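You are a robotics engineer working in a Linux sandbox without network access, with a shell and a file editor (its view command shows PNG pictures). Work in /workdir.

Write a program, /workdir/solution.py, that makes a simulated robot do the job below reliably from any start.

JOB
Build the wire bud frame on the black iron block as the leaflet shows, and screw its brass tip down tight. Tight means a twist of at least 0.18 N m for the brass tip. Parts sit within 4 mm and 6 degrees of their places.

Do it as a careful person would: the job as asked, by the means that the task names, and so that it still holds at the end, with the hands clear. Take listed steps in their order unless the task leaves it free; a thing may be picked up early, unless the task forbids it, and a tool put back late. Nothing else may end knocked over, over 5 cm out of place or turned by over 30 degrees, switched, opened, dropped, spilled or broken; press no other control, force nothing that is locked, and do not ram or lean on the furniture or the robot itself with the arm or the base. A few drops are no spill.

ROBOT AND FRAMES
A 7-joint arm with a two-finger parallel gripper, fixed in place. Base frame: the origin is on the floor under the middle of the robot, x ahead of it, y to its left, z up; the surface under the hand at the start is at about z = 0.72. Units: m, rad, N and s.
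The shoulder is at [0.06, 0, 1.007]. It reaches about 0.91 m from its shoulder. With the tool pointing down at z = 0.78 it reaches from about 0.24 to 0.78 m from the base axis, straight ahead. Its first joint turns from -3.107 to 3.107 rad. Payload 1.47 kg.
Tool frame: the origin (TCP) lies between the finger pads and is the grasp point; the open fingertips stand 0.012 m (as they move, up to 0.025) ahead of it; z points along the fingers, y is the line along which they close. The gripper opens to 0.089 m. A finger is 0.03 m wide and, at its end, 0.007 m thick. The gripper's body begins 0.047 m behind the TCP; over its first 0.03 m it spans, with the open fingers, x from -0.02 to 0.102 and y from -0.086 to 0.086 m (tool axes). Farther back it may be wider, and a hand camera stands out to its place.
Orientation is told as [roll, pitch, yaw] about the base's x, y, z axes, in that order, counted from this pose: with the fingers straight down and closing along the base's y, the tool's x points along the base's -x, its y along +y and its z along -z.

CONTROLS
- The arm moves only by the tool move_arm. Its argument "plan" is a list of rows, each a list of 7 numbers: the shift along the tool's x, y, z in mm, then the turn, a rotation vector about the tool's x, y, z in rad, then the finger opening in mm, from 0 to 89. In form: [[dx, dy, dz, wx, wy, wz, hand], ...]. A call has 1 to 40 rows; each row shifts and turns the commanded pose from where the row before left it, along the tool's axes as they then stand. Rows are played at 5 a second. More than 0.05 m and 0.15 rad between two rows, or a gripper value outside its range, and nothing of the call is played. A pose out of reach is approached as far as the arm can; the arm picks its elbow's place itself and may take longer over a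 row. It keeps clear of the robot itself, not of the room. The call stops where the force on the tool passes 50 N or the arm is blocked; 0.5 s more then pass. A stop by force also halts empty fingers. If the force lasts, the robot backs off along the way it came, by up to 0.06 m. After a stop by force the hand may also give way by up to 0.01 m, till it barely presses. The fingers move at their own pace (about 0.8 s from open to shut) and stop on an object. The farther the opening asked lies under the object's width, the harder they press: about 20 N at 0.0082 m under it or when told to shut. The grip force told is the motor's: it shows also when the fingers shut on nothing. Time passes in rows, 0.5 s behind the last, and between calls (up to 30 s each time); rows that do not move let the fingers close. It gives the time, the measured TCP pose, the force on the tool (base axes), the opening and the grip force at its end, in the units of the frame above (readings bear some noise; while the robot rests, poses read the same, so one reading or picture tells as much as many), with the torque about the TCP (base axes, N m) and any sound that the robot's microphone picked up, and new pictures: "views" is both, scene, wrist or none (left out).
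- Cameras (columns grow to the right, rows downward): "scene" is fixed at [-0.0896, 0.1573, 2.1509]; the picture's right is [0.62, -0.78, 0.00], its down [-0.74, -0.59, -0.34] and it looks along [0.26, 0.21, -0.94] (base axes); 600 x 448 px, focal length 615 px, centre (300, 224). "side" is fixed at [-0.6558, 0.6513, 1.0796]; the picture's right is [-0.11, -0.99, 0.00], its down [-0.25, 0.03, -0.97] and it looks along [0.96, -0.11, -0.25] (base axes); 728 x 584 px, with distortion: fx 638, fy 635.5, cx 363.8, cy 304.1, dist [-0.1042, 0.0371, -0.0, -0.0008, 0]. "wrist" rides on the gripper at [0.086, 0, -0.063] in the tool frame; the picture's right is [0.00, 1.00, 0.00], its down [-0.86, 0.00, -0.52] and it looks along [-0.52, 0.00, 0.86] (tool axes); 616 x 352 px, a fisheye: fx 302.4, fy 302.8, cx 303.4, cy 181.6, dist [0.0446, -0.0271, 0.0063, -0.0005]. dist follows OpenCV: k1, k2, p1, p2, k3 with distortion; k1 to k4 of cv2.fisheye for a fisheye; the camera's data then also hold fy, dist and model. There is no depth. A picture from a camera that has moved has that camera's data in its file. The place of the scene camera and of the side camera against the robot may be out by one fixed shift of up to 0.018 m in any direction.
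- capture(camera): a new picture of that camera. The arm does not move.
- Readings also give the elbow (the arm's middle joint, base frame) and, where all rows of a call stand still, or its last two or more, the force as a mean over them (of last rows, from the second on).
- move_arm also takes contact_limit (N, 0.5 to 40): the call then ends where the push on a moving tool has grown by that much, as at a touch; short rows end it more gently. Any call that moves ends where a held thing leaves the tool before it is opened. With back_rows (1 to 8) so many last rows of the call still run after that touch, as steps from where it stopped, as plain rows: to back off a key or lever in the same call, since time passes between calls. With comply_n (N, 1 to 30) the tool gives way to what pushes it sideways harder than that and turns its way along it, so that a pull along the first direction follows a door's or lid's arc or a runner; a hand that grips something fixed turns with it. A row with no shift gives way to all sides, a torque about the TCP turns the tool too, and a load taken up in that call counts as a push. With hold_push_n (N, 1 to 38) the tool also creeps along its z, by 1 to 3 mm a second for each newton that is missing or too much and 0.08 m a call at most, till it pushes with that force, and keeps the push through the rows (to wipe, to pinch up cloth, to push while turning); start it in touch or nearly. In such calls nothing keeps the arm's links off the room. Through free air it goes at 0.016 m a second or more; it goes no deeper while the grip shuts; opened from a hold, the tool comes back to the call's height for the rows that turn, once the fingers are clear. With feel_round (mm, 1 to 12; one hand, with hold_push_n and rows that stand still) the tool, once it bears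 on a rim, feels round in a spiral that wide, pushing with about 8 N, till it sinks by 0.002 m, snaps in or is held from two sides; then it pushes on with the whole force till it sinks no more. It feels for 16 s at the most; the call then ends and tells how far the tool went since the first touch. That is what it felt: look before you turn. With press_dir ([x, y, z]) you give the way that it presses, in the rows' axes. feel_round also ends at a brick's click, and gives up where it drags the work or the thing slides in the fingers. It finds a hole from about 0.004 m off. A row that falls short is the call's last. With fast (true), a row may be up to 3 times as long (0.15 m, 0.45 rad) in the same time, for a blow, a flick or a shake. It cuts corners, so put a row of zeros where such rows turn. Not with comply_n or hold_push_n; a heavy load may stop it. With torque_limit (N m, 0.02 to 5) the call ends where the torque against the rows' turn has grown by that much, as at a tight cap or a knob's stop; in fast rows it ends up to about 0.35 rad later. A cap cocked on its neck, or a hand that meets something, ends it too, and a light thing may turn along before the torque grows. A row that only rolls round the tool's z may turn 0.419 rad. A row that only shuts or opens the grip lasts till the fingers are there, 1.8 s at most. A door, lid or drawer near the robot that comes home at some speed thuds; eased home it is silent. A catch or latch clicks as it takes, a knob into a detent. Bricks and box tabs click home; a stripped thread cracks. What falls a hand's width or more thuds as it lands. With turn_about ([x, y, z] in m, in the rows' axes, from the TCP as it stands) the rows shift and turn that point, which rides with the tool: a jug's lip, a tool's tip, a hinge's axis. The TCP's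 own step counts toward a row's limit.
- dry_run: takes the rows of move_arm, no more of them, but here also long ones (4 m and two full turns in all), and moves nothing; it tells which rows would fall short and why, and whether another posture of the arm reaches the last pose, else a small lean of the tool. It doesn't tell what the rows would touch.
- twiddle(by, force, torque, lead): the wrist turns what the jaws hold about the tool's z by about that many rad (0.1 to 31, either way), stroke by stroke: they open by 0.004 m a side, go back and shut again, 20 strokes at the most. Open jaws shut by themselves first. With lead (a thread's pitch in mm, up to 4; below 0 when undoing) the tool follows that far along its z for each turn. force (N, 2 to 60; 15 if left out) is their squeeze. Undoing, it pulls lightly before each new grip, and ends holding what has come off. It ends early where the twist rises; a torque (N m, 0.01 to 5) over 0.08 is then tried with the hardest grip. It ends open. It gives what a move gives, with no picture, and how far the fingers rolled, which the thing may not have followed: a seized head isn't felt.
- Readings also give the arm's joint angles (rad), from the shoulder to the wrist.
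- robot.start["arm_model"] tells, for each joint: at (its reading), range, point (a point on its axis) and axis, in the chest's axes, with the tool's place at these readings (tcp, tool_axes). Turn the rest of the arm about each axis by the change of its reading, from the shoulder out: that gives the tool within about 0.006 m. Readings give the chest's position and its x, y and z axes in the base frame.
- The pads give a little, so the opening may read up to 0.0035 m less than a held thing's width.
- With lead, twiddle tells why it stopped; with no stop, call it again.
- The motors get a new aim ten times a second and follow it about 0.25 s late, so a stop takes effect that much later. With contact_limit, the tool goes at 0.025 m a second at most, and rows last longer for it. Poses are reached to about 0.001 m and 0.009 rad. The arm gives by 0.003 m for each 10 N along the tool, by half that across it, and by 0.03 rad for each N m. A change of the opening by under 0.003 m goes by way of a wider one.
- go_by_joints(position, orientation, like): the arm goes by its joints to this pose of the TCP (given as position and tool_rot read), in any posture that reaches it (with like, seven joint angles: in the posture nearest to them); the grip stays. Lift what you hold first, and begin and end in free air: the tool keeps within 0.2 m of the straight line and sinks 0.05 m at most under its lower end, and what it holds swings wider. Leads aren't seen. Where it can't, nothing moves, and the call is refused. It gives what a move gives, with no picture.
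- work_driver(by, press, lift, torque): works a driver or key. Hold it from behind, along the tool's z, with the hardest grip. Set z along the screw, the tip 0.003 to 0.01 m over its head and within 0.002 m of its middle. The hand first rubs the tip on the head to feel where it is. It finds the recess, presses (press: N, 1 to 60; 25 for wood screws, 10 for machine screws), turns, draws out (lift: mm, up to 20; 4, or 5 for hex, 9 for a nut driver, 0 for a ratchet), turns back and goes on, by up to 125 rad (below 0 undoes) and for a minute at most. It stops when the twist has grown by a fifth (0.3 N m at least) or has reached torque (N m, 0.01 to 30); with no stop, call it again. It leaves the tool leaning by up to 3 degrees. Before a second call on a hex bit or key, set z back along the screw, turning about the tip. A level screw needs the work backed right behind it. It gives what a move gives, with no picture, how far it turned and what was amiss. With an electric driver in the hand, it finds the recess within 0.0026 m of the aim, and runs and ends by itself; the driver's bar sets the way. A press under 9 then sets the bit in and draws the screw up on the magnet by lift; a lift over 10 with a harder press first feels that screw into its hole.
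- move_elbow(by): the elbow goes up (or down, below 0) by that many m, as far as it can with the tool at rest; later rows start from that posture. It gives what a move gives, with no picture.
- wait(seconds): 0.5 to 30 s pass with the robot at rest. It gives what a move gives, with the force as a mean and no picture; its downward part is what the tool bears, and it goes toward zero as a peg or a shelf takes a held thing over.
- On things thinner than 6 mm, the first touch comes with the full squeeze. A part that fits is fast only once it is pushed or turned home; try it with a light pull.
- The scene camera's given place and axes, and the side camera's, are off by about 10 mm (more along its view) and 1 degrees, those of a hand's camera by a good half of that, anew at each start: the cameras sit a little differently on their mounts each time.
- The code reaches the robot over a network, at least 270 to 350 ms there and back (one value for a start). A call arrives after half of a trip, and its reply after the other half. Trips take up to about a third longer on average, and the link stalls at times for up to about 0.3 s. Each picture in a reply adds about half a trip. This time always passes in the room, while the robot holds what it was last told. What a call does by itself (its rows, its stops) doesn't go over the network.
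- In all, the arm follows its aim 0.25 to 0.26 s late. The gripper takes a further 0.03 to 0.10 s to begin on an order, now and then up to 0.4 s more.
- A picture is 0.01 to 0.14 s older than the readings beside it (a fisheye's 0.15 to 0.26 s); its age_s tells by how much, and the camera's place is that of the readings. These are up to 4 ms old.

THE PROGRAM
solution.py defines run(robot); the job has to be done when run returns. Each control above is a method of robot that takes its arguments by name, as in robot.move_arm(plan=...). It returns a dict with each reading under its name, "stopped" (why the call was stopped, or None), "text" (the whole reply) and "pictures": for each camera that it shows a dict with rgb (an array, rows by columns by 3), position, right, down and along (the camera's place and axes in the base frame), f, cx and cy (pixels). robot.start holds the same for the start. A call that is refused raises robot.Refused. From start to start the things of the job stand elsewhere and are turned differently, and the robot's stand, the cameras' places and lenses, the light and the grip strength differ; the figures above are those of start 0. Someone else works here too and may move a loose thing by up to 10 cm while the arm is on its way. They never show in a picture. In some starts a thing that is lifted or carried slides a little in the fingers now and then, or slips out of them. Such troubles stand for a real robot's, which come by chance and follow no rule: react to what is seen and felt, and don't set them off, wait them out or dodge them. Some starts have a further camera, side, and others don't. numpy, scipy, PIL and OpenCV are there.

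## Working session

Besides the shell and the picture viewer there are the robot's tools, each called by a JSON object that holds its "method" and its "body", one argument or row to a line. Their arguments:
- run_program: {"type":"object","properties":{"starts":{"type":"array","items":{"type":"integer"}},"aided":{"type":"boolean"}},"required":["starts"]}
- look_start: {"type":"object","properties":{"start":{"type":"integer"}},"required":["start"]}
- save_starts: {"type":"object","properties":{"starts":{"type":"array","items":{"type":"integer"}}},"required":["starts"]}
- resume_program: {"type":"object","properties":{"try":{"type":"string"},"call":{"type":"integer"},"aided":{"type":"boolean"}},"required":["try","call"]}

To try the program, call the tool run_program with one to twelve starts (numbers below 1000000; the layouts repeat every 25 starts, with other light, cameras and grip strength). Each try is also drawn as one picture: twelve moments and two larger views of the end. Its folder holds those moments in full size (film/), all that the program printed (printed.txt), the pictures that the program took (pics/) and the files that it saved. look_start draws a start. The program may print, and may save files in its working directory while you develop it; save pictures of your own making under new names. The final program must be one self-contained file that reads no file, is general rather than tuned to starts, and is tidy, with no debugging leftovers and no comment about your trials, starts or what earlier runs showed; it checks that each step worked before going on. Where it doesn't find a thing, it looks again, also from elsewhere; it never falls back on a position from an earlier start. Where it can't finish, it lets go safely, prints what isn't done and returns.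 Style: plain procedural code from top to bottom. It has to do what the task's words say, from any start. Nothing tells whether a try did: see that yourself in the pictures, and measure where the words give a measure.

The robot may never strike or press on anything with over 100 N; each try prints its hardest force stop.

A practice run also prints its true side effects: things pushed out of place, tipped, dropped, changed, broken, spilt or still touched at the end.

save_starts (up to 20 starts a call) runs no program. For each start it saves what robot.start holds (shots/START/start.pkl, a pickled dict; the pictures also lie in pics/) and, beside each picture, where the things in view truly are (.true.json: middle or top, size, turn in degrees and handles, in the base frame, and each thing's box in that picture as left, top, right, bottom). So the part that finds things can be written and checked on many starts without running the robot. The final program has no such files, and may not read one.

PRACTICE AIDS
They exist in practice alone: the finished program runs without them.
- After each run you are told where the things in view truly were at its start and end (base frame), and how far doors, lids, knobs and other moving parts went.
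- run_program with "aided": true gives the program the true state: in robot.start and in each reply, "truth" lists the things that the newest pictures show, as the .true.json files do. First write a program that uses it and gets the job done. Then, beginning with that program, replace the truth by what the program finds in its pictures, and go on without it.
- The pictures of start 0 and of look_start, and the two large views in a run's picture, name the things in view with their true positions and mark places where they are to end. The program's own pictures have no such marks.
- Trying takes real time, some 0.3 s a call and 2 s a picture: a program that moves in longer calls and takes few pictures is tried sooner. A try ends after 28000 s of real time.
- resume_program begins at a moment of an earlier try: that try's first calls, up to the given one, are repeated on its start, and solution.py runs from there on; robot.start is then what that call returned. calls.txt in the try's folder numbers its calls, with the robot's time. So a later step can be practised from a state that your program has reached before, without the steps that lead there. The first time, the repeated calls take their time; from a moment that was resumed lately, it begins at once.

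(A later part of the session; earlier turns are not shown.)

{"method": "run_program", "body": {
  "starts": [285,286,287,288,289,290,291,292,293,294,295,296]
}}

```text
start 285: the program ran to its end; ended at 861 s after 288 calls; force stops 0; side effects: none; picture: runs/048_start285/film.png
truly, at the start (base frame, m): iron block middle [0.571, 0.017, 0.848], turned -16.0 degrees; wire rib middle [0.567, 0.16, 0.846], turned -2.0 degrees; wire rib middle [0.568, 0.202, 0.846], turned -2.0 degrees; wire rib middle [0.57, 0.244, 0.846], turned -2.0 degrees; wire rib middle [0.571, 0.286, 0.846], turned -2.0 degrees; wire rib middle [0.578, -0.142, 0.846], turned -2.0 degrees; wire rib middle [0.577, -0.184, 0.846], turned -2.0 degrees; wire rib middle [0.575, -0.226, 0.846], turned -2.0 degrees; wire rib middle [0.574, -0.268, 0.846], turned -2.0 degrees; woven wire band middle [0.584, 0.403, 0.74], turned -92.0 degrees; large twisted hoop middle [0.578, -0.385, 0.744], turned -92.0 degrees; small twisted hoop middle [0.584, 0.403, 0.744], turned -92.0 degrees; crown cup middle [0.569, -0.511, 0.736], turned -64.0 degrees; brass tip middle [0.504, -0.181, 0.747], turned 171.0 degrees; long piece of binding wire middle [0.709, 0.145, 0.721]; parts board middle [0.58, 0.313, 0.733], turned -92.0 degrees
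truly, at the end (base frame, m): iron block middle [0.571, 0.017, 0.848], turned -16.0 degrees; wire rib middle [0.619, 0.043, 0.843], turned 29.0 degrees; wire rib middle [0.587, 0.07, 0.843], turned 74.0 degrees; wire rib middle [0.546, 0.066, 0.843], turned 119.0 degrees; wire rib middle [0.518, 0.032, 0.843], turned 165.0 degrees; wire rib middle [0.624, 0.002, 0.843], turned -16.0 degrees; wire rib middle [0.598, -0.031, 0.843], turned -61.0 degrees; wire rib middle [0.553, -0.035, 0.843], turned -106.0 degrees; wire rib middle [0.523, -0.011, 0.843], turned -151.0 degrees; woven wire band middle [0.572, 0.018, 0.813], turned -130.0 degrees; large twisted hoop middle [0.572, 0.016, 0.871], turned -74.0 degrees; small twisted hoop middle [0.571, 0.017, 0.916], turned -154.0 degrees; crown cup middle [0.57, 0.017, 0.955], turned -40.0 degrees; brass tip middle [0.571, 0.017, 0.984], turned 68.0 degrees; leaflet middle [0.863, 0.09, 0.853], turned -81.0 degrees
truly, parts that move: straight wire end tip turns from 0 (shut) to 178 (open) degrees: -0 at the start, -0 to -0 on the way, -0 at the end
The frame is built and its tip is tight.

start 286: the program ran to its end; ended at 958 s after 323 calls; force stops 0; side effects: none; picture: runs/048_start286/film.png
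truly, at the start (base frame, m): iron block middle [0.395, 0.419, 0.848], turned -38.0 degrees; wire rib middle [0.293, 0.514, 0.846], turned 45.0 degrees; wire rib middle [0.264, 0.544, 0.846], turned 45.0 degrees; wire rib middle [0.234, 0.574, 0.846], turned 45.0 degrees; wire rib middle [0.204, 0.603, 0.846], turned 45.0 degrees; wire rib middle [0.487, 0.321, 0.846], turned 45.0 degrees; wire rib middle [0.517, 0.291, 0.846], turned 45.0 degrees; wire rib middle [0.546, 0.261, 0.846], turned 45.0 degrees; wire rib middle [0.576, 0.231, 0.846], turned 45.0 degrees; woven wire band middle [0.127, 0.692, 0.74], turned -45.0 degrees; large twisted hoop middle [0.664, 0.155, 0.744], turned -45.0 degrees; small twisted hoop middle [0.127, 0.692, 0.744], turned -45.0 degrees; crown cup middle [0.721, 0.013, 0.731], turned 58.0 degrees; brass tip middle [0.66, 0.351, 0.738], turned -93.0 degrees; parts board middle [0.19, 0.629, 0.733], turned -45.0 degrees
truly, at the end (base frame, m): iron block middle [0.395, 0.419, 0.848], turned -38.0 degrees; wire rib middle [0.429, 0.463, 0.843], turned 52.0 degrees; wire rib middle [0.388, 0.474, 0.843], turned 97.0 degrees; wire rib middle [0.351, 0.453, 0.843], turned 142.0 degrees; wire rib middle [0.34, 0.415, 0.843], turned -173.0 degrees; wire rib middle [0.449, 0.429, 0.843], turned 7.0 degrees; wire rib middle [0.44, 0.387, 0.843], turned -38.0 degrees; wire rib middle [0.402, 0.365, 0.843], turned -83.0 degrees; wire rib middle [0.364, 0.374, 0.843], turned -128.0 degrees; woven wire band middle [0.396, 0.419, 0.813], turned -60.0 degrees; large twisted hoop middle [0.395, 0.42, 0.871], turned -50.0 degrees; small twisted hoop middle [0.395, 0.42, 0.916], turned -35.0 degrees; crown cup middle [0.395, 0.42, 0.955],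 turned 51.0 degrees; brass tip middle [0.395, 0.419, 0.984], turned 2.0 degrees; leaflet middle [0.571, 0.668, 0.853], turned -35.0 degrees
truly, parts that move: straight wire end tip turns from 0 (shut) to 178 (open) degrees: -0 at the start, -0 to -0 on the way, -0 at the end
The frame is built and its tip is tight.

start 287: the program ran to its end; ended at 996 s after 332 calls; force stops 0; side effects: none; picture: runs/048_start287/film.png
truly, at the start (base frame, m): iron block middle [0.572, 0.298, 0.848], turned -143.0 degrees; wire rib middle [0.417, 0.383, 0.846], turned 44.0 degrees; wire rib middle [0.387, 0.413, 0.846], turned 44.0 degrees; wire rib middle [0.358, 0.443, 0.846], turned 44.0 degrees; wire rib middle [0.329, 0.473, 0.846], turned 44.0 degrees; wire rib middle [0.628, 0.179, 0.846], turned 45.0 degrees; wire rib middle [0.658, 0.149, 0.846], turned 45.0 degrees; wire rib middle [0.688, 0.12, 0.846], turned 45.0 degrees; wire rib middle [0.717, 0.09, 0.846], turned 45.0 degrees; woven wire band middle [0.252, 0.563, 0.74], turned -46.0 degrees; large twisted hoop middle [0.805, 0.013, 0.744], turned -45.0 degrees; small twisted hoop middle [0.252, 0.563, 0.744], turned -46.0 degrees; crown cup middle [0.573, 0.071, 0.735], turned -4.0 degrees; brass tip middle [0.907, -0.136, 0.738], turned 64.0 degrees
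truly, at the end (base frame, m): iron block middle [0.572, 0.298, 0.848], turned -143.0 degrees; wire rib middle [0.616, 0.33, 0.843], turned 37.0 degrees; wire rib middle [0.577, 0.352, 0.843], turned 82.0 degrees; wire rib middle [0.539, 0.342, 0.843], turned 127.0 degrees; wire rib middle [0.518, 0.309, 0.843], turned 172.0 degrees; wire rib middle [0.626, 0.29, 0.843], turned -8.0 degrees; wire rib middle [0.604, 0.253, 0.843], turned -53.0 degrees; wire rib middle [0.563, 0.243, 0.843], turned -99.0 degrees; wire rib middle [0.528, 0.264, 0.843], turned -143.0 degrees; woven wire band middle [0.571, 0.298, 0.813], turned -46.0 degrees; large twisted hoop middle [0.571, 0.298, 0.871], turned -32.0 degrees; small twisted hoop middle [0.572, 0.297, 0.916], turned -48.0 degrees; crown cup middle [0.571, 0.298, 0.955], turned 9.0 degrees; brass tip middle [0.572, 0.298, 0.984], turned -41.0 degrees; leaflet middle [0.668, 0.513, 0.853], turned -39.0 degrees
truly, parts that move: straight wire end turns from 0 (shut) to 178 (open) degrees: -0 at the start, -0 to -0 on the way, -0 at the end
The frame is built and its tip is tight.

start 288: the program ran to its end; ended at 782 s after 245 calls; force stops 0; side effects: none; picture: runs/048_start288/film.png
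truly, at the start (base frame, m): iron block middle [0.698, -0.005, 0.848], turned -90.0 degrees; wire rib middle [0.649, 0.165, 0.846], turned 0.0 degrees; wire rib middle [0.649, 0.207, 0.846], turned 0.0 degrees; wire rib middle [0.649, 0.249, 0.846], turned 0.0 degrees; wire rib middle [0.649, 0.291, 0.846], turned 0.0 degrees; wire rib middle [0.671, -0.118, 0.846], turned 0.0 degrees; wire rib middle [0.671, -0.16, 0.846], turned 0.0 degrees; wire rib middle [0.671, -0.202, 0.846], turned 0.0 degrees; wire rib middle [0.671, -0.244, 0.846], turned 0.0 degrees; woven wire band middle [0.658, 0.409, 0.74], turned -90.0 degrees; large twisted hoop middle [0.679, -0.36, 0.744], turned -90.0 degrees; small twisted hoop middle [0.658, 0.409, 0.744], turned -90.0 degrees; crown cup middle [0.772, -0.214, 0.74], turned 102.0 degrees; brass tip middle [0.564, -0.352, 0.738], turned 146.0 degrees; parts board middle [0.657, 0.319, 0.733], turned -90.0 degrees
truly, at the end (base frame, m): iron block middle [0.698, -0.005, 0.848], turned -90.0 degrees; wire rib middle [0.753, -0.005, 0.843], turned 0.0 degrees; wire rib middle [0.737, 0.034, 0.843], turned 45.0 degrees; wire rib middle [0.698, 0.05, 0.843], turned 90.0 degrees; wire rib middle [0.661, 0.036, 0.843], turned 135.0 degrees; wire rib middle [0.736, -0.044, 0.843], turned -45.0 degrees; wire rib middle [0.698, -0.059, 0.843], turned -90.0 degrees; wire rib middle [0.659, -0.043, 0.843], turned -135.0 degrees; wire rib middle [0.643, -0.006, 0.843], turned 180.0 degrees; woven wire band middle [0.699, -0.003, 0.813], turned -115.0 degrees; large twisted hoop middle [0.699, -0.003, 0.871], turned -102.0 degrees; small twisted hoop middle [0.697, -0.004, 0.916], turned -129.0 degrees; crown cup middle [0.698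, -0.005, 0.955], turned 104.0 degrees; brass tip middle [0.698, -0.005, 0.984], turned 50.0 degrees; leaflet middle [0.937, 0.05, 0.853], turned -89.0 degrees
truly, parts that move: straight wire end tip turns from 0 (shut) to 178 (open) degrees: -0 at the start, -0 to -0 on the way, -0 at the end
The frame is built and its tip is tight.

start 289: the program ran to its end; ended at 884 s after 302 calls; force stops 0; side effects: none; picture: runs/048_start289/film.png
truly, at the start (base frame, m): iron block middle [0.53, -0.089, 0.848], turned -17.0 degrees; wire rib middle [0.518, 0.062, 0.846], turned 0.0 degrees; wire rib middle [0.517, 0.104, 0.846], turned 0.0 degrees; wire rib middle [0.517, 0.146, 0.846], turned 0.0 degrees; wire rib middle [0.517, 0.188, 0.846], turned 0.0 degrees; wire rib middle [0.52, -0.219, 0.846], turned -1.0 degrees; wire rib middle [0.519, -0.261, 0.846], turned -1.0 degrees; wire rib middle [0.519, -0.303, 0.846], turned -1.0 degrees; wire rib middle [0.518, -0.345, 0.846], turned -1.0 degrees; woven wire band middle [0.525, 0.306, 0.74], turned -90.0 degrees; large twisted hoop middle [0.525, -0.462, 0.744], turned -91.0 degrees; small twisted hoop middle [0.525, 0.306, 0.744], turned -90.0 degrees; crown cup middle [0.462, -0.632, 0.731], turned 21.0 degrees; brass tip middle [0.603, -0.667, 0.738], turned -93.0 degrees; parts board middle [0.526, -0.382, 0.733], turned -91.0 degrees
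truly, at the end (base frame, m): iron block middle [0.53, -0.089, 0.848], turned -17.0 degrees; wire rib middle [0.578, -0.063, 0.843], turned 28.0 degrees; wire rib middle [0.546, -0.036, 0.843], turned 73.0 degrees; wire rib middle [0.507, -0.039, 0.843], turned 118.0 degrees; wire rib middle [0.477, -0.074, 0.843], turned 164.0 degrees; wire rib middle [0.583, -0.104, 0.843], turned -17.0 degrees; wire rib middle [0.556, -0.138, 0.843], turned -62.0 degrees; wire rib middle [0.514, -0.142, 0.843], turned -107.0 degrees; wire rib middle [0.482, -0.115, 0.843], turned -152.0 degrees; woven wire band middle [0.529, -0.088, 0.813], turned -109.0 degrees; large twisted hoop middle [0.53, -0.087, 0.871], turned -68.0 degrees; small twisted hoop middle [0.53, -0.088, 0.916], turned -144.0 degrees; crown cup middle [0.53, -0.088, 0.955], turned 17.0 degrees; brass tip middle [0.53, -0.089, 0.984], turned 139.0 degrees; leaflet middle [0.785, -0.004, 0.853], turned -96.0 degrees
The frame is built and its tip is tight.

start 290: the program ran to its end; ended at 852 s after 284 calls; force stops 0; side effects: none; picture: runs/048_start290/film.png
truly, at the start (base frame, m): iron block middle [0.487, -0.402, 0.848], turned -132.0 degrees; wire rib middle [0.588, -0.295, 0.846], turned -41.0 degrees; wire rib middle [0.615, -0.263, 0.846], turned -41.0 degrees; wire rib middle [0.643, -0.231, 0.846], turned -41.0 degrees; wire rib middle [0.67, -0.199, 0.846], turned -41.0 degrees; wire rib middle [0.398, -0.482, 0.846], turned -44.0 degrees; wire rib middle [0.369, -0.513, 0.846], turned -44.0 degrees; wire rib middle [0.34, -0.543, 0.846], turned -44.0 degrees; wire rib middle [0.31, -0.573, 0.846], turned -44.0 degrees; woven wire band middle [0.753, -0.115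, 0.74], turned -131.0 degrees; large twisted hoop middle [0.236, -0.663, 0.744], turned -134.0 degrees; small twisted hoop middle [0.753, -0.115, 0.744], turned -131.0 degrees; crown cup middle [0.425, -0.58, 0.74], turned -130.0 degrees; brass tip middle [0.092, -0.773, 0.738], turned 124.0 degrees; long piece of binding wire middle [0.674, -0.398, 0.721]; parts board middle [0.291, -0.605, 0.733], turned -134.0 degrees
truly, at the end (base frame, m): iron block middle [0.487, -0.402, 0.848], turned -132.0 degrees; wire rib middle [0.528, -0.439, 0.843], turned -43.0 degrees; wire rib middle [0.542, -0.4, 0.843], turned 2.0 degrees; wire rib middle [0.525, -0.362, 0.843], turned 47.0 degrees; wire rib middle [0.487, -0.347, 0.843], turned 93.0 degrees; wire rib middle [0.49, -0.457, 0.843], turned -87.0 degrees; wire rib middle [0.45, -0.442, 0.843], turned -132.0 degrees; wire rib middle [0.432, -0.404, 0.843], turned -177.0 degrees; wire rib middle [0.446, -0.366, 0.843], turned 138.0 degrees; woven wire band middle [0.487, -0.402, 0.813], turned -154.0 degrees; large twisted hoop middle [0.488, -0.402, 0.871], turned -103.0 degrees; small twisted hoop middle [0.487, -0.402, 0.916], turned -133.0 degrees; crown cup middle [0.487, -0.402, 0.955], turned -128.0 degrees; brass tip middle [0.487, -0.402, 0.984], turned -139.0 degrees; leaflet middle [0.723, -0.546, 0.853], turned -130.0 degrees
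truly, parts that move: straight wire end tip turns from 0 (shut) to 178 (open) degrees: -0 at the start, -0 to -0 on the way, -0 at the end
The frame is built and its tip is tight.

start 291: the program ran to its end; ended at 866 s after 294 calls; force stops 0; side effects: none; picture: runs/048_start291/film.png
truly, at the start (base frame, m): iron block middle [0.483, 0.448, 0.848], turned -42.0 degrees; wire rib middle [0.347, 0.509, 0.846], turned 41.0 degrees; wire rib middle [0.319, 0.541, 0.846], turned 41.0 degrees; wire rib middle [0.291, 0.572, 0.846], turned 41.0 degrees; wire rib middle [0.264, 0.604, 0.846], turned 41.0 degrees; wire rib middle [0.56, 0.312, 0.846], turned 44.0 degrees; wire rib middle [0.59, 0.282, 0.846], turned 44.0 degrees; wire rib middle [0.619, 0.252, 0.846], turned 44.0 degrees; wire rib middle [0.648, 0.222, 0.846], turned 44.0 degrees; woven wire band middle [0.192, 0.698, 0.74], turned -49.0 degrees; large twisted hoop middle [0.735, 0.144, 0.744], turned -46.0 degrees; small twisted hoop middle [0.192, 0.698, 0.744], turned -49.0 degrees; crown cup middle [0.662, 0.38, 0.737], turned -172.0 degrees; brass tip middle [0.856, -0.007, 0.738], turned 77.0 degrees; parts board middle [0.251, 0.63, 0.733], turned -49.0 degrees
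truly, at the end (base frame, m): iron block middle [0.483, 0.448, 0.848], turned -42.0 degrees; wire rib middle [0.518, 0.49, 0.843], turned 48.0 degrees; wire rib middle [0.48, 0.503, 0.843], turned 93.0 degrees; wire rib middle [0.442, 0.485, 0.843], turned 138.0 degrees; wire rib middle [0.428, 0.447, 0.843], turned -177.0 degrees; wire rib middle [0.538, 0.451, 0.843], turned 3.0 degrees; wire rib middle [0.524, 0.411, 0.843], turned -42.0 degrees; wire rib middle [0.489, 0.393, 0.843], turned -87.0 degrees; wire rib middle [0.446, 0.407, 0.843], turned -132.0 degrees; woven wire band middle [0.482, 0.448, 0.813], turned -66.0 degrees; large twisted hoop middle [0.483, 0.449, 0.871], turned -9.0 degrees; small twisted hoop middle [0.482, 0.447, 0.916], turned -37.0 degrees; crown cup middle [0.483, 0.447, 0.955], turned 179.0 degrees; brass tip middle [0.483, 0.448, 0.984], turned 176.0 degrees; leaflet middle [0.614, 0.662, 0.853], turned -50.0 degrees
truly, parts that move: straight wire end tip turns from 0 (shut) to 178 (open) degrees: -0 at the start, -0 to -0 on the way, -0 at the end
The frame is built and its tip is tight.

start 292: the program ran to its end; ended at 809 s after 266 calls; force stops 0; side effects: none; picture: runs/048_start292/film.png
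truly, at the start (base frame, m): iron block middle [0.592, 0.025, 0.848], turned -93.0 degrees; wire rib middle [0.576, 0.161, 0.846], turned 5.0 degrees; wire rib middle [0.573, 0.202, 0.846], turned 5.0 degrees; wire rib middle [0.569, 0.244, 0.846], turned 5.0 degrees; wire rib middle [0.566, 0.286, 0.846], turned 5.0 degrees; wire rib middle [0.578, -0.126, 0.846], turned -1.0 degrees; wire rib middle [0.578, -0.168, 0.846], turned -1.0 degrees; wire rib middle [0.577, -0.21, 0.846], turned -1.0 degrees; wire rib middle [0.577, -0.252, 0.846], turned -1.0 degrees; woven wire band middle [0.565, 0.404, 0.74], turned -85.0 degrees; large twisted hoop middle [0.583, -0.369, 0.744], turned -91.0 degrees; small twisted hoop middle [0.565, 0.404, 0.744], turned -85.0 degrees; crown cup middle [0.51, -0.494, 0.736], turned -102.0 degrees; brass tip middle [0.673, -0.191, 0.747], turned -12.0 degrees; parts board middle [0.584, -0.289, 0.733], turned -91.0 degrees
truly, at the end (base frame, m): iron block middle [0.592, 0.025, 0.848], turned -93.0 degrees; wire rib middle [0.633, 0.062, 0.843], turned 42.0 degrees; wire rib middle [0.595, 0.08, 0.843], turned 87.0 degrees; wire rib middle [0.557, 0.068, 0.843], turned 132.0 degrees; wire rib middle [0.537, 0.027, 0.843], turned 178.0 degrees; wire rib middle [0.647, 0.023, 0.843], turned -3.0 degrees; wire rib middle [0.629, -0.015, 0.843], turned -48.0 degrees; wire rib middle [0.589, -0.03, 0.843], turned -93.0 degrees; wire rib middle [0.551, -0.012, 0.843], turned -138.0 degrees; woven wire band middle [0.592, 0.025, 0.813], turned -113.0 degrees; large twisted hoop middle [0.593, 0.025, 0.871], turned -63.0 degrees; small twisted hoop middle [0.592, 0.026, 0.916], turned -128.0 degrees; crown cup middle [0.591,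 0.025, 0.955], turned -86.0 degrees; brass tip middle [0.592, 0.025, 0.984], turned 77.0 degrees; leaflet middle [0.861, 0.065, 0.853], turned -82.0 degrees
truly, parts that move: straight wire end tip turns from 0 (shut) to 178 (open) degrees: -0 at the start, -0 to -0 on the way, -0 at the end
The frame is built and its tip is tight.

start 293: the program ran to its end; ended at 848 s after 289 calls; force stops 0; side effects: none; picture: runs/048_start293/film.png
truly, at the start (base frame, m): iron block middle [0.34, 0.49, 0.848], turned -51.0 degrees; wire rib middle [0.207, 0.592, 0.846], turned 43.0 degrees; wire rib middle [0.178, 0.623, 0.846], turned 43.0 degrees; wire rib middle [0.149, 0.653, 0.846], turned 43.0 degrees; wire rib middle [0.121, 0.684, 0.846], turned 43.0 degrees; wire rib middle [0.416, 0.391, 0.846], turned 45.0 degrees; wire rib middle [0.446, 0.362, 0.846], turned 45.0 degrees; wire rib middle [0.476, 0.332, 0.846], turned 45.0 degrees; wire rib middle [0.505, 0.302, 0.846], turned 45.0 degrees; woven wire band middle [0.046, 0.775, 0.74], turned -47.0 degrees; large twisted hoop middle [0.593, 0.225, 0.744], turned -45.0 degrees; small twisted hoop middle [0.046, 0.775, 0.744], turned -47.0 degrees; crown cup middle [0.724, 0.135, 0.731], turned -128.0 degrees; brass tip middle [0.443, 0.187, 0.738], turned -176.0 degrees; parts board middle [0.537, 0.282, 0.733], turned -45.0 degrees; wire S-hook middle [0.651, 0.424, 0.722], turned 70.0 degrees
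truly, at the end (base frame, m): iron block middle [0.34, 0.49, 0.848], turned -51.0 degrees; wire rib middle [0.346, 0.544, 0.843], turned 84.0 degrees; wire rib middle [0.305, 0.532, 0.843], turned 129.0 degrees; wire rib middle [0.286, 0.498, 0.843], turned 174.0 degrees; wire rib middle [0.299, 0.454, 0.843], turned -141.0 degrees; wire rib middle [0.383, 0.524, 0.843], turned 39.0 degrees; wire rib middle [0.395, 0.484, 0.843], turned -6.0 degrees; wire rib middle [0.374, 0.446, 0.843], turned -51.0 degrees; wire rib middle [0.336, 0.435, 0.843], turned -96.0 degrees; woven wire band middle [0.339, 0.488, 0.813], turned -84.0 degrees; large twisted hoop middle [0.34, 0.489, 0.871], turned -19.0 degrees; small twisted hoop middle [0.341, 0.49, 0.916], turned -55.0 degrees; crown cup middle [0.34, 0.49, 0.955], turned -126.0 degrees; brass tip middle [0.34, 0.49, 0.984], turned -49.0 degrees; leaflet middle [0.452, 0.734, 0.853], turned -45.0 degrees
truly, parts that move: long hooked wire end middle turns from 0 (shut) to 178 (open) degrees: 0 at the start, 0 to 0 on the way, 0 at the end; long hooked wire end tip turns from 0 (shut) to 178 (open) degrees: 0 at the start, 0 to 0 on the way, 0 at the end
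The frame is built and its tip is tight.

start 294: the program ran to its end; ended at 864 s after 296 calls; force stops 0; side effects: none; picture: runs/048_start294/film.png
truly, at the start (base frame, m): iron block middle [0.666, 0.063, 0.848], turned -97.0 degrees; wire rib middle [0.604, 0.225, 0.846], turned 0.0 degrees; wire rib middle [0.604, 0.267, 0.846], turned 0.0 degrees; wire rib middle [0.604, 0.309, 0.846], turned 0.0 degrees; wire rib middle [0.605, 0.351, 0.846], turned 0.0 degrees; wire rib middle [0.621, -0.068, 0.846], turned 0.0 degrees; wire rib middle [0.621, -0.11, 0.846], turned 0.0 degrees; wire rib middle [0.621, -0.152, 0.846], turned 0.0 degrees; wire rib middle [0.621, -0.194, 0.846], turned 0.0 degrees; woven wire band middle [0.613, 0.468, 0.74], turned -90.0 degrees; large twisted hoop middle [0.629, -0.31, 0.744], turned -90.0 degrees; small twisted hoop middle [0.613, 0.468, 0.744], turned -90.0 degrees; crown cup middle [0.74, -0.077, 0.737], turned -63.0 degrees; brass tip middle [0.5, -0.242, 0.738], turned 65.0 degrees; parts board middle [0.629, -0.23, 0.733], turned -90.0 degrees
truly, at the end (base frame, m): iron block middle [0.666, 0.064, 0.848], turned -97.0 degrees; wire rib middle [0.71, 0.097, 0.843], turned 38.0 degrees; wire rib middle [0.673, 0.118, 0.843], turned 83.0 degrees; wire rib middle [0.634, 0.108, 0.843], turned 128.0 degrees; wire rib middle [0.612, 0.073, 0.843], turned 173.0 degrees; wire rib middle [0.721, 0.059, 0.843], turned -7.0 degrees; wire rib middle [0.699, 0.02, 0.843], turned -52.0 degrees; wire rib middle [0.658, 0.009, 0.843], turned -97.0 degrees; wire rib middle [0.623, 0.028, 0.843], turned -142.0 degrees; woven wire band middle [0.666, 0.063, 0.813], turned -87.0 degrees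; large twisted hoop middle [0.665, 0.064, 0.871], turned -67.0 degrees; small twisted hoop middle [0.665, 0.063, 0.916], turned -142.0 degrees; crown cup middle [0.665, 0.064, 0.955], turned -67.0 degrees; brass tip middle [0.666, 0.064, 0.984], turned -17.0 degrees; leaflet middle [0.909, 0.15, 0.853], turned -95.0 degrees
truly, parts that move: long hooked wire end middle turns from 0 (shut) to 178 (open) degrees: 0 at the start, 0 to 0 on the way, 0 at the end; long hooked wire end tip turns from 0 (shut) to 178 (open) degrees: 0 at the start, 0 to 0 on the way, 0 at the end
The frame is built and its tip is tight.

start 295: the program ran to its end; ended at 825 s after 262 calls; force stops 0; side effects: none; picture: runs/048_start295/film.png
truly, at the start (base frame, m): iron block middle [0.451, 0.387, 0.848], turned -40.0 degrees; wire rib middle [0.315, 0.492, 0.846], turned 48.0 degrees; wire rib middle [0.284, 0.52, 0.846], turned 48.0 degrees; wire rib middle [0.253, 0.548, 0.846], turned 48.0 degrees; wire rib middle [0.221, 0.576, 0.846], turned 48.0 degrees; wire rib middle [0.522, 0.285, 0.846], turned 45.0 degrees; wire rib middle [0.552, 0.255, 0.846], turned 45.0 degrees; wire rib middle [0.582, 0.226, 0.846], turned 45.0 degrees; wire rib middle [0.611, 0.196, 0.846], turned 45.0 degrees; woven wire band middle [0.139, 0.66, 0.74], turned -42.0 degrees; large twisted hoop middle [0.699, 0.119, 0.744], turned -45.0 degrees; small twisted hoop middle [0.139, 0.66, 0.744], turned -42.0 degrees; crown cup middle [0.845, 0.016, 0.731], turned 84.0 degrees; brass tip middle [0.742, -0.055, 0.738], turned -67.0 degrees; parts board middle [0.206, 0.6, 0.733], turned -42.0 degrees
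truly, at the end (base frame, m): iron block middle [0.451, 0.387, 0.848], turned -40.0 degrees; wire rib middle [0.486, 0.429, 0.843], turned 50.0 degrees; wire rib middle [0.443, 0.441, 0.843], turned 95.0 degrees; wire rib middle [0.408, 0.421, 0.843], turned 140.0 degrees; wire rib middle [0.396, 0.384, 0.843], turned -175.0 degrees; wire rib middle [0.506, 0.392, 0.843], turned 5.0 degrees; wire rib middle [0.493, 0.351, 0.843], turned -40.0 degrees; wire rib middle [0.456, 0.332, 0.843], turned -85.0 degrees; wire rib middle [0.416, 0.344, 0.843], turned -129.0 degrees; woven wire band middle [0.451, 0.387, 0.813], turned -61.0 degrees; large twisted hoop middle [0.451, 0.388, 0.871], turned -10.0 degrees; small twisted hoop middle [0.451, 0.385, 0.916], turned -41.0 degrees; crown cup middle [0.451, 0.387, 0.955], turned 89.0 degrees; brass tip middle [0.451, 0.387, 0.984], turned -177.0 degrees; leaflet middle [0.588, 0.608, 0.853], turned -37.0 degrees
truly, parts that move: straight wire end tip turns from 0 (shut) to 178 (open) degrees: -0 at the start, -0 to -0 on the way, -0 at the end
The frame is built and its tip is tight.

start 296: the program ran to its end; ended at 924 s after 296 calls; force stops 0; side effects: none; picture: runs/048_start296/film.png
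truly, at the start (base frame, m): iron block middle [0.562, -0.07, 0.848], turned -90.0 degrees; wire rib middle [0.521, 0.056, 0.846], turned 0.0 degrees; wire rib middle [0.521, 0.098, 0.846], turned 0.0 degrees; wire rib middle [0.521, 0.14, 0.846], turned 0.0 degrees; wire rib middle [0.521, 0.182, 0.846], turned 0.0 degrees; wire rib middle [0.518, -0.226, 0.846], turned 1.0 degrees; wire rib middle [0.519, -0.268, 0.846], turned 1.0 degrees; wire rib middle [0.519, -0.31, 0.846], turned 1.0 degrees; wire rib middle [0.52, -0.352, 0.846], turned 1.0 degrees; woven wire band middle [0.529, 0.3, 0.74], turned -90.0 degrees; large twisted hoop middle [0.529, -0.468, 0.744], turned -89.0 degrees; small twisted hoop middle [0.529, 0.3, 0.744], turned -90.0 degrees; crown cup middle [0.425, -0.188, 0.736], turned -133.0 degrees; brass tip middle [0.395, -0.465, 0.738], turned -174.0 degrees; parts board middle [0.528, -0.388, 0.733], turned -89.0 degrees
truly, at the end (base frame, m): iron block middle [0.562, -0.07, 0.848], turned -90.0 degrees; wire rib middle [0.617, -0.073, 0.843], turned 0.0 degrees; wire rib middle [0.602, -0.033, 0.843], turned 45.0 degrees; wire rib middle [0.562, -0.015, 0.843], turned 90.0 degrees; wire rib middle [0.525, -0.029, 0.843], turned 135.0 degrees; wire rib middle [0.601, -0.108, 0.843], turned -45.0 degrees; wire rib middle [0.561, -0.125, 0.843], turned -90.0 degrees; wire rib middle [0.523, -0.109, 0.843], turned -135.0 degrees; wire rib middle [0.507, -0.071, 0.843], turned -180.0 degrees; woven wire band middle [0.562, -0.071, 0.813], turned -95.0 degrees; large twisted hoop middle [0.562, -0.069, 0.871], turned -57.0 degrees; small twisted hoop middle [0.562, -0.07, 0.916], turned -128.0 degrees; crown cup middle [0.562,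 -0.07, 0.955], turned -134.0 degrees; brass tip middle [0.562, -0.07, 0.984], turned 69.0 degrees; leaflet middle [0.782, -0.05, 0.853], turned -90.0 degrees
truly, parts that move: long hooked wire end tip turns from 0 (shut) to 178 (open) degrees: 0 at the start, 0 to 0 on the way, 0 at the end; long hooked wire end middle turns from 0 (shut) to 178 (open) degrees: 0 at the start, 0 to 0 on the way, 0 at the end
The frame is built and its tip is tight.
```

```bash
cd /workdir; cmp solution.py dev/final_b.py && echo same; ls runs/048_start285; for s in $(seq 285 296); do echo "== $s"; grep -i twiddle runs/048_start$s/calls.txt | tail -3 | cut -c1-330; done
```

```text
same
calls.txt
film
film.png
pics
printed.txt
solution.py
== 285
280 767.5 s twiddle
281 834.2 s twiddle
282 846.0 s twiddle
== 286
315 813.6 s twiddle
316 880.3 s twiddle
317 944.2 s twiddle
== 287
324 903.1 s twiddle
325 969.6 s twiddle
326 981.4 s twiddle
== 288
237 688.4 s twiddle
238 755.5 s twiddle
239 767.2 s twiddle
== 289
294 790.2 s twiddle
295 857.4 s twiddle
296 869.2 s twiddle
== 290
276 759.7 s twiddle
277 825.7 s twiddle
278 837.8 s twiddle
== 291
286 773.0 s twiddle
287 839.8 s twiddle
288 851.2 s twiddle
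== 292
258 716.3 s twiddle
259 783.1 s twiddle
260 794.9 s twiddle
== 293
281 755.0 s twiddle
282 821.7 s twiddle
283 833.5 s twiddle
== 294
288 770.2 s twiddle
289 837.7 s twiddle
290 849.5 s twiddle
== 295
254 732.0 s twiddle
255 799.0 s twiddle
256 810.8 s twiddle
== 296
288 823.1 s twiddle
289 859.3 s twiddle
290 911.7 s twiddle
```

View /workdir/runs/048_start296/film.png

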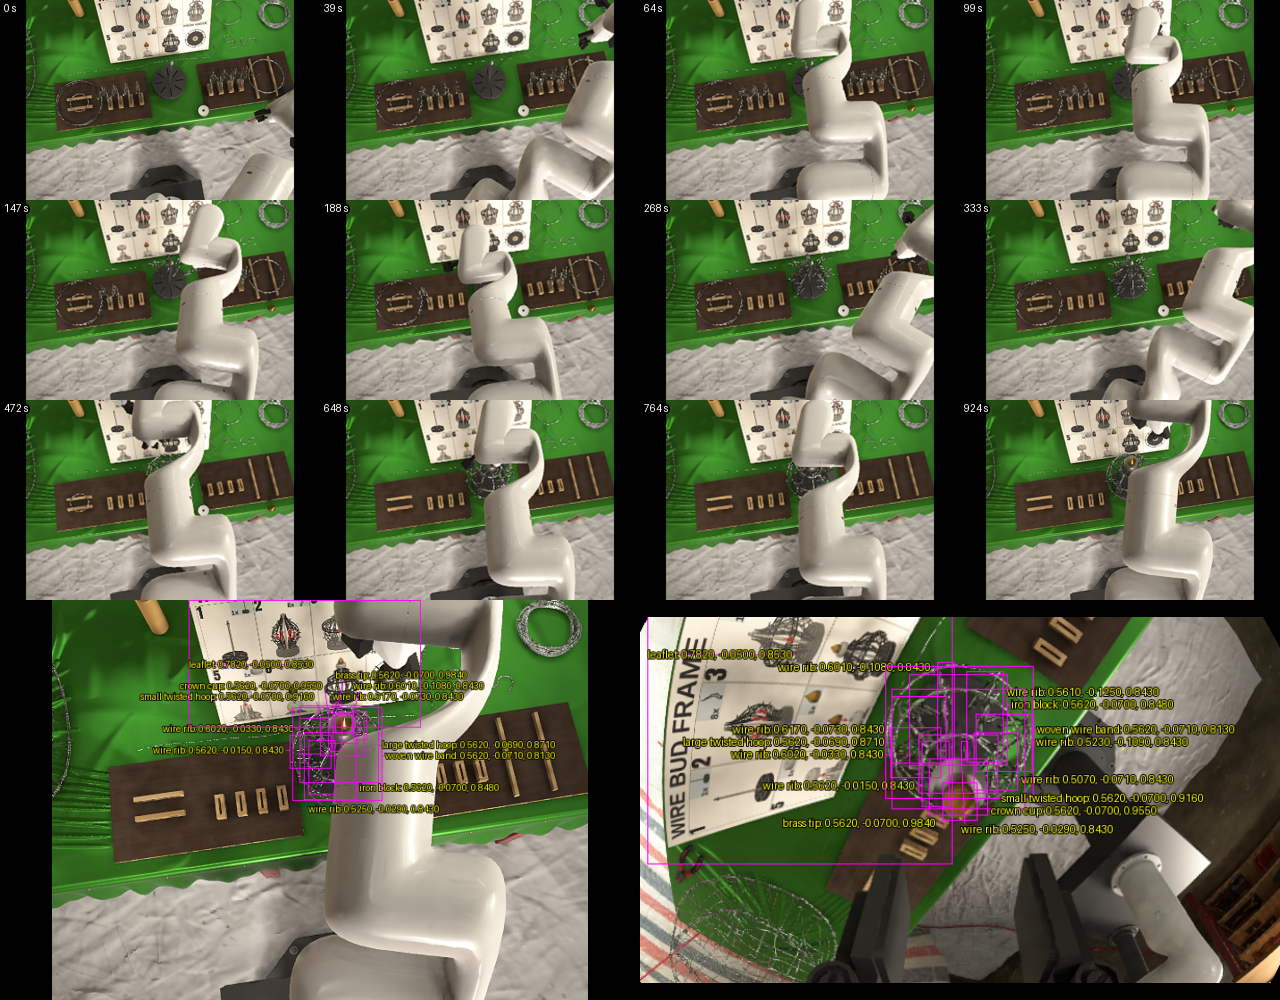

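```bash
cd /workdir && grep -n "TIGHT" solution.py; awk '/^def screw/,/^def [a-z_]*\(.*\):$/' solution.py | head -5; sed -n '/^def .*tight/,/^def /p' solution.py | head -80; sed -n 2318,2354p solution.py
```

```text
99:THREAD_PITCH, TIGHT, TIGHTER = 1.25, 0.22, 0.27
1771:        if twist_tip(20.0, TIGHT):
1772:            twist_tip(10.0, TIGHTER)
def screw_down():
# ---------------------------------------------------------------- the job

def find_small_parts():
    """Makes sure that the places of the cup and the tip are known, so that the hand can keep clear of them."""
    for part in (CUP, TIP):
        if part.name not in S.poses:
            find_part(part)


def stand_clear():
    """Sets down whatever is still in the fingers, and takes the hand up and away from the work."""
    S.pose = reading()
    if gap() > S.opening + 1.0:
        move(S.pose[0] - 0.35 * UP, contact_limit=3.0)
        fingers(min(89.0, gap() + 12), 3)
    play(carry(np.zeros(3), [at_height(S.pose[0], max(S.pose[0][2], 1.13))], S.pose[1]))


def run(robot):
    S.robot, S.reply, S.opening = robot, robot.start, 89.0
    S.mount, S.balance = np.zeros(6), np.ones(3)
    S.boards, S.poses, S.missed, S.droops = {}, {}, [], 0
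    S.pose = reading()
    shape_parts()
    remaining = ["ribs"] + [part.name for part in PARTS]
    try:
        survey()
        set_ribs()
        remaining.pop(0)
        find_small_parts()
        for part in PARTS:
            set_part(part)
            remaining.pop(0)
        print("The frame is built and its tip is tight.")
    except (Unfinished, robot.Refused, ValueError) as trouble:
        print(f"Stopped: {trouble}. Not done: {', '.join(remaining)}.")
    stand_clear()
```

```bash
cd /workdir && sed -n 1742,1780p solution.py; cat > /tmp/chk.py <<'E'
import numpy as np
D={
285:((571,17,-16),[(619,43,29),(587,70,74),(546,66,119),(518,32,165),(624,2,-16),(598,-31,-61),(553,-35,-106),(523,-11,-151)],[(572,18),(572,16),(571,17),(570,17),(571,17)]),
286:((395,419,-38),[(429,463,52),(388,474,97),(351,453,142),(340,415,-173),(449,429,7),(440,387,-38),(402,365,-83),(364,374,-128)],[(396,419),(395,420),(395,420),(395,420),(395,419)]),
287:((572,298,-143),[(616,330,37),(577,352,82),(539,342,127),(518,309,172),(626,290,-8),(604,253,-53),(563,243,-99),(528,264,-143)],[(571,298),(571,298),(572,297),(571,298),(572,298)]),
288:((698,-5,-90),[(753,-5,0),(737,34,45),(698,50,90),(661,36,135),(736,-44,-45),(698,-59,-90),(659,-43,-135),(643,-6,180)],[(699,-3),(699,-3),(697,-4),(698,-5),(698,-5)]),
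289:((530,-89,-17),[(578,-63,28),(546,-36,73),(507,-39,118),(477,-74,164),(583,-104,-17),(556,-138,-62),(514,-142,-107),(482,-115,-152)],[(529,-88),(530,-87),(530,-88),(530,-88),(530,-89)]),
290:((487,-402,-132),[(528,-439,-43),(542,-400,2),(525,-362,47),(487,-347,93),(490,-457,-87),(450,-442,-132),(432,-404,-177),(446,-366,138)],[(487,-402),(488,-402),(487,-402),(487,-402),(487,-402)]),
291:((483,448,-42),[(518,490,48),(480,503,93),(442,485,138),(428,447,-177),(538,451,3),(524,411,-42),(489,393,-87),(446,407,-132)],[(482,448),(483,449),(482,447),(483,447),(483,448)]),
292:((592,25,-93),[(633,62,42),(595,80,87),(557,68,132),(537,27,178),(647,23,-3),(629,-15,-48),(589,-30,-93),(551,-12,-138)],[(592,25),(593,25),(592,26),(591,25),(592,25)]),
293:((340,490,-51),[(346,544,84),(305,532,129),(286,498,174),(299,454,-141),(383,524,39),(395,484,-6),(374,446,-51),(336,435,-96)],[(339,488),(340,489),(341,490),(340,490),(340,490)]),
294:((666,64,-97),[(710,97,38),(673,118,83),(634,108,128),(612,73,173),(721,59,-7),(699,20,-52),(658,9,-97),(623,28,-142)],[(666,63),(665,64),(665,63),(665,64),(666,64)]),
295:((451,387,-40),[(486,429,50),(443,441,95),(408,421,140),(396,384,-175),(506,392,5),(493,351,-40),(456,332,-85),(416,344,-129)],[(451,387),(451,388),(451,385),(451,387),(451,387)]),
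296:((562,-70,-90),[(617,-73,0),(602,-33,45),(562,-15,90),(525,-29,135),(601,-108,-45),(561,-125,-90),(523,-109,-135),(507,-71,-180)],[(562,-71),(562,-69),(562,-70),(562,-70),(562,-70)]),
}
for s,(b,r,p) in D.items():
    e=[];a=[];ks=set()
    for x,y,t in r:
        k=round((t-b[2])/45); ks.add(k%8); th=np.radians(b[2]+45*k)
        e.append(np.hypot(x-b[0]-55*np.cos(th),y-b[1]-55*np.sin(th))); a.append(abs(t-b[2]-45*k))
    print(s,'slots',len(ks),'worst rib %.1f mm %d deg'%(max(e),max(a)),'worst ring/cup/tip %.1f mm'%max(np.hypot(x-b[0],y-b[1]) for x,y in p))
E
python3 /tmp/chk.py; grep -n -i "start [0-9]\|trial\|debug\|earlier run\|TODO" solution.py
```

```text
def start_thread():
    """Turns the tip on the stud by most of a turn, under a light push. True if it then resists a pull."""
    stroke = 0.14 * np.arange(1, 33)[:, None] * UP
    play([swung(S.pose, S.block, -step) for step in stroke], hold_push_n=4.0)
    S.pose = low = reading()
    check_grip()
    move(low[0] + 0.009 * UP, step=MM, contact_limit=4.0)
    caught = reading()[0][2] < low[0][2] + 1.5 * MM
    if caught:
        move(low[0] + 0.5 * MM * UP)
    else:
        play([swung(S.pose, S.block, step) for step in stroke], still=2)
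    return caught


def twist_tip(angle, torque):
    """Screws the tip on by that angle at the most. True if the twist rose to the torque."""
    S.reply = S.robot.twiddle(by=angle, force=15.0, torque=torque, lead=THREAD_PITCH)
    S.pose, S.opening = reading(), gap()
    return "rose to the torque" in S.reply["text"]


def screw_down():
    """Takes the started tip squarely and turns it until it is tight, and then further if the grip is strong enough."""
    fingers(TIP.width + 14)
    play(arc(S.pose, (at_height(S.block, S.pose[0][2]), upright(bearing(S.block)))), still=2)
    aim(np.zeros(3), S.block)
    for _ in range(4):
        if twist_tip(20.0, TIGHT):
            twist_tip(10.0, TIGHTER)
            return
        if "on nothing" in S.reply["text"]:
            break
    raise Unfinished("the brass tip does not tighten")


def fit_on_frame(part, held):
    """Sets the lifted part in its place. False, with the part still held, if that cannot be done with this grip."""
285 slots 8 worst rib 3.0 mm 1 deg worst ring/cup/tip 1.4 mm
286 slots 8 worst rib 3.3 mm 0 deg worst ring/cup/tip 1.0 mm
287 slots 8 worst rib 3.4 mm 1 deg worst ring/cup/tip 1.0 mm
288 slots 8 worst rib 2.8 mm 0 deg worst ring/cup/tip 2.2 mm
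289 slots 8 worst rib 3.2 mm 1 deg worst ring/cup/tip 2.0 mm
290 slots 8 worst rib 2.9 mm 1 deg worst ring/cup/tip 1.0 mm
291 slots 8 worst rib 3.1 mm 0 deg worst ring/cup/tip 1.4 mm
292 slots 8 worst rib 2.8 mm 1 deg worst ring/cup/tip 1.0 mm
293 slots 8 worst rib 2.4 mm 0 deg worst ring/cup/tip 2.2 mm
294 slots 8 worst rib 2.4 mm 0 deg worst ring/cup/tip 1.4 mm
295 slots 8 worst rib 3.3 mm 1 deg worst ring/cup/tip 2.0 mm
296 slots 8 worst rib 3.0 mm 0 deg worst ring/cup/tip 1.0 mm
813:    def poses(trials):
814:        steps = np.clip(trials, -3, 3) * np.r_[shifts, tilts]
820:        trials = np.vstack([best, random.multivariate_normal(mean, scatter, count)])
821:        leaders = trials[np.argsort(0.002 * (trials ** 2).sum(1) - rating(*poses(trials)))[:20]]
```

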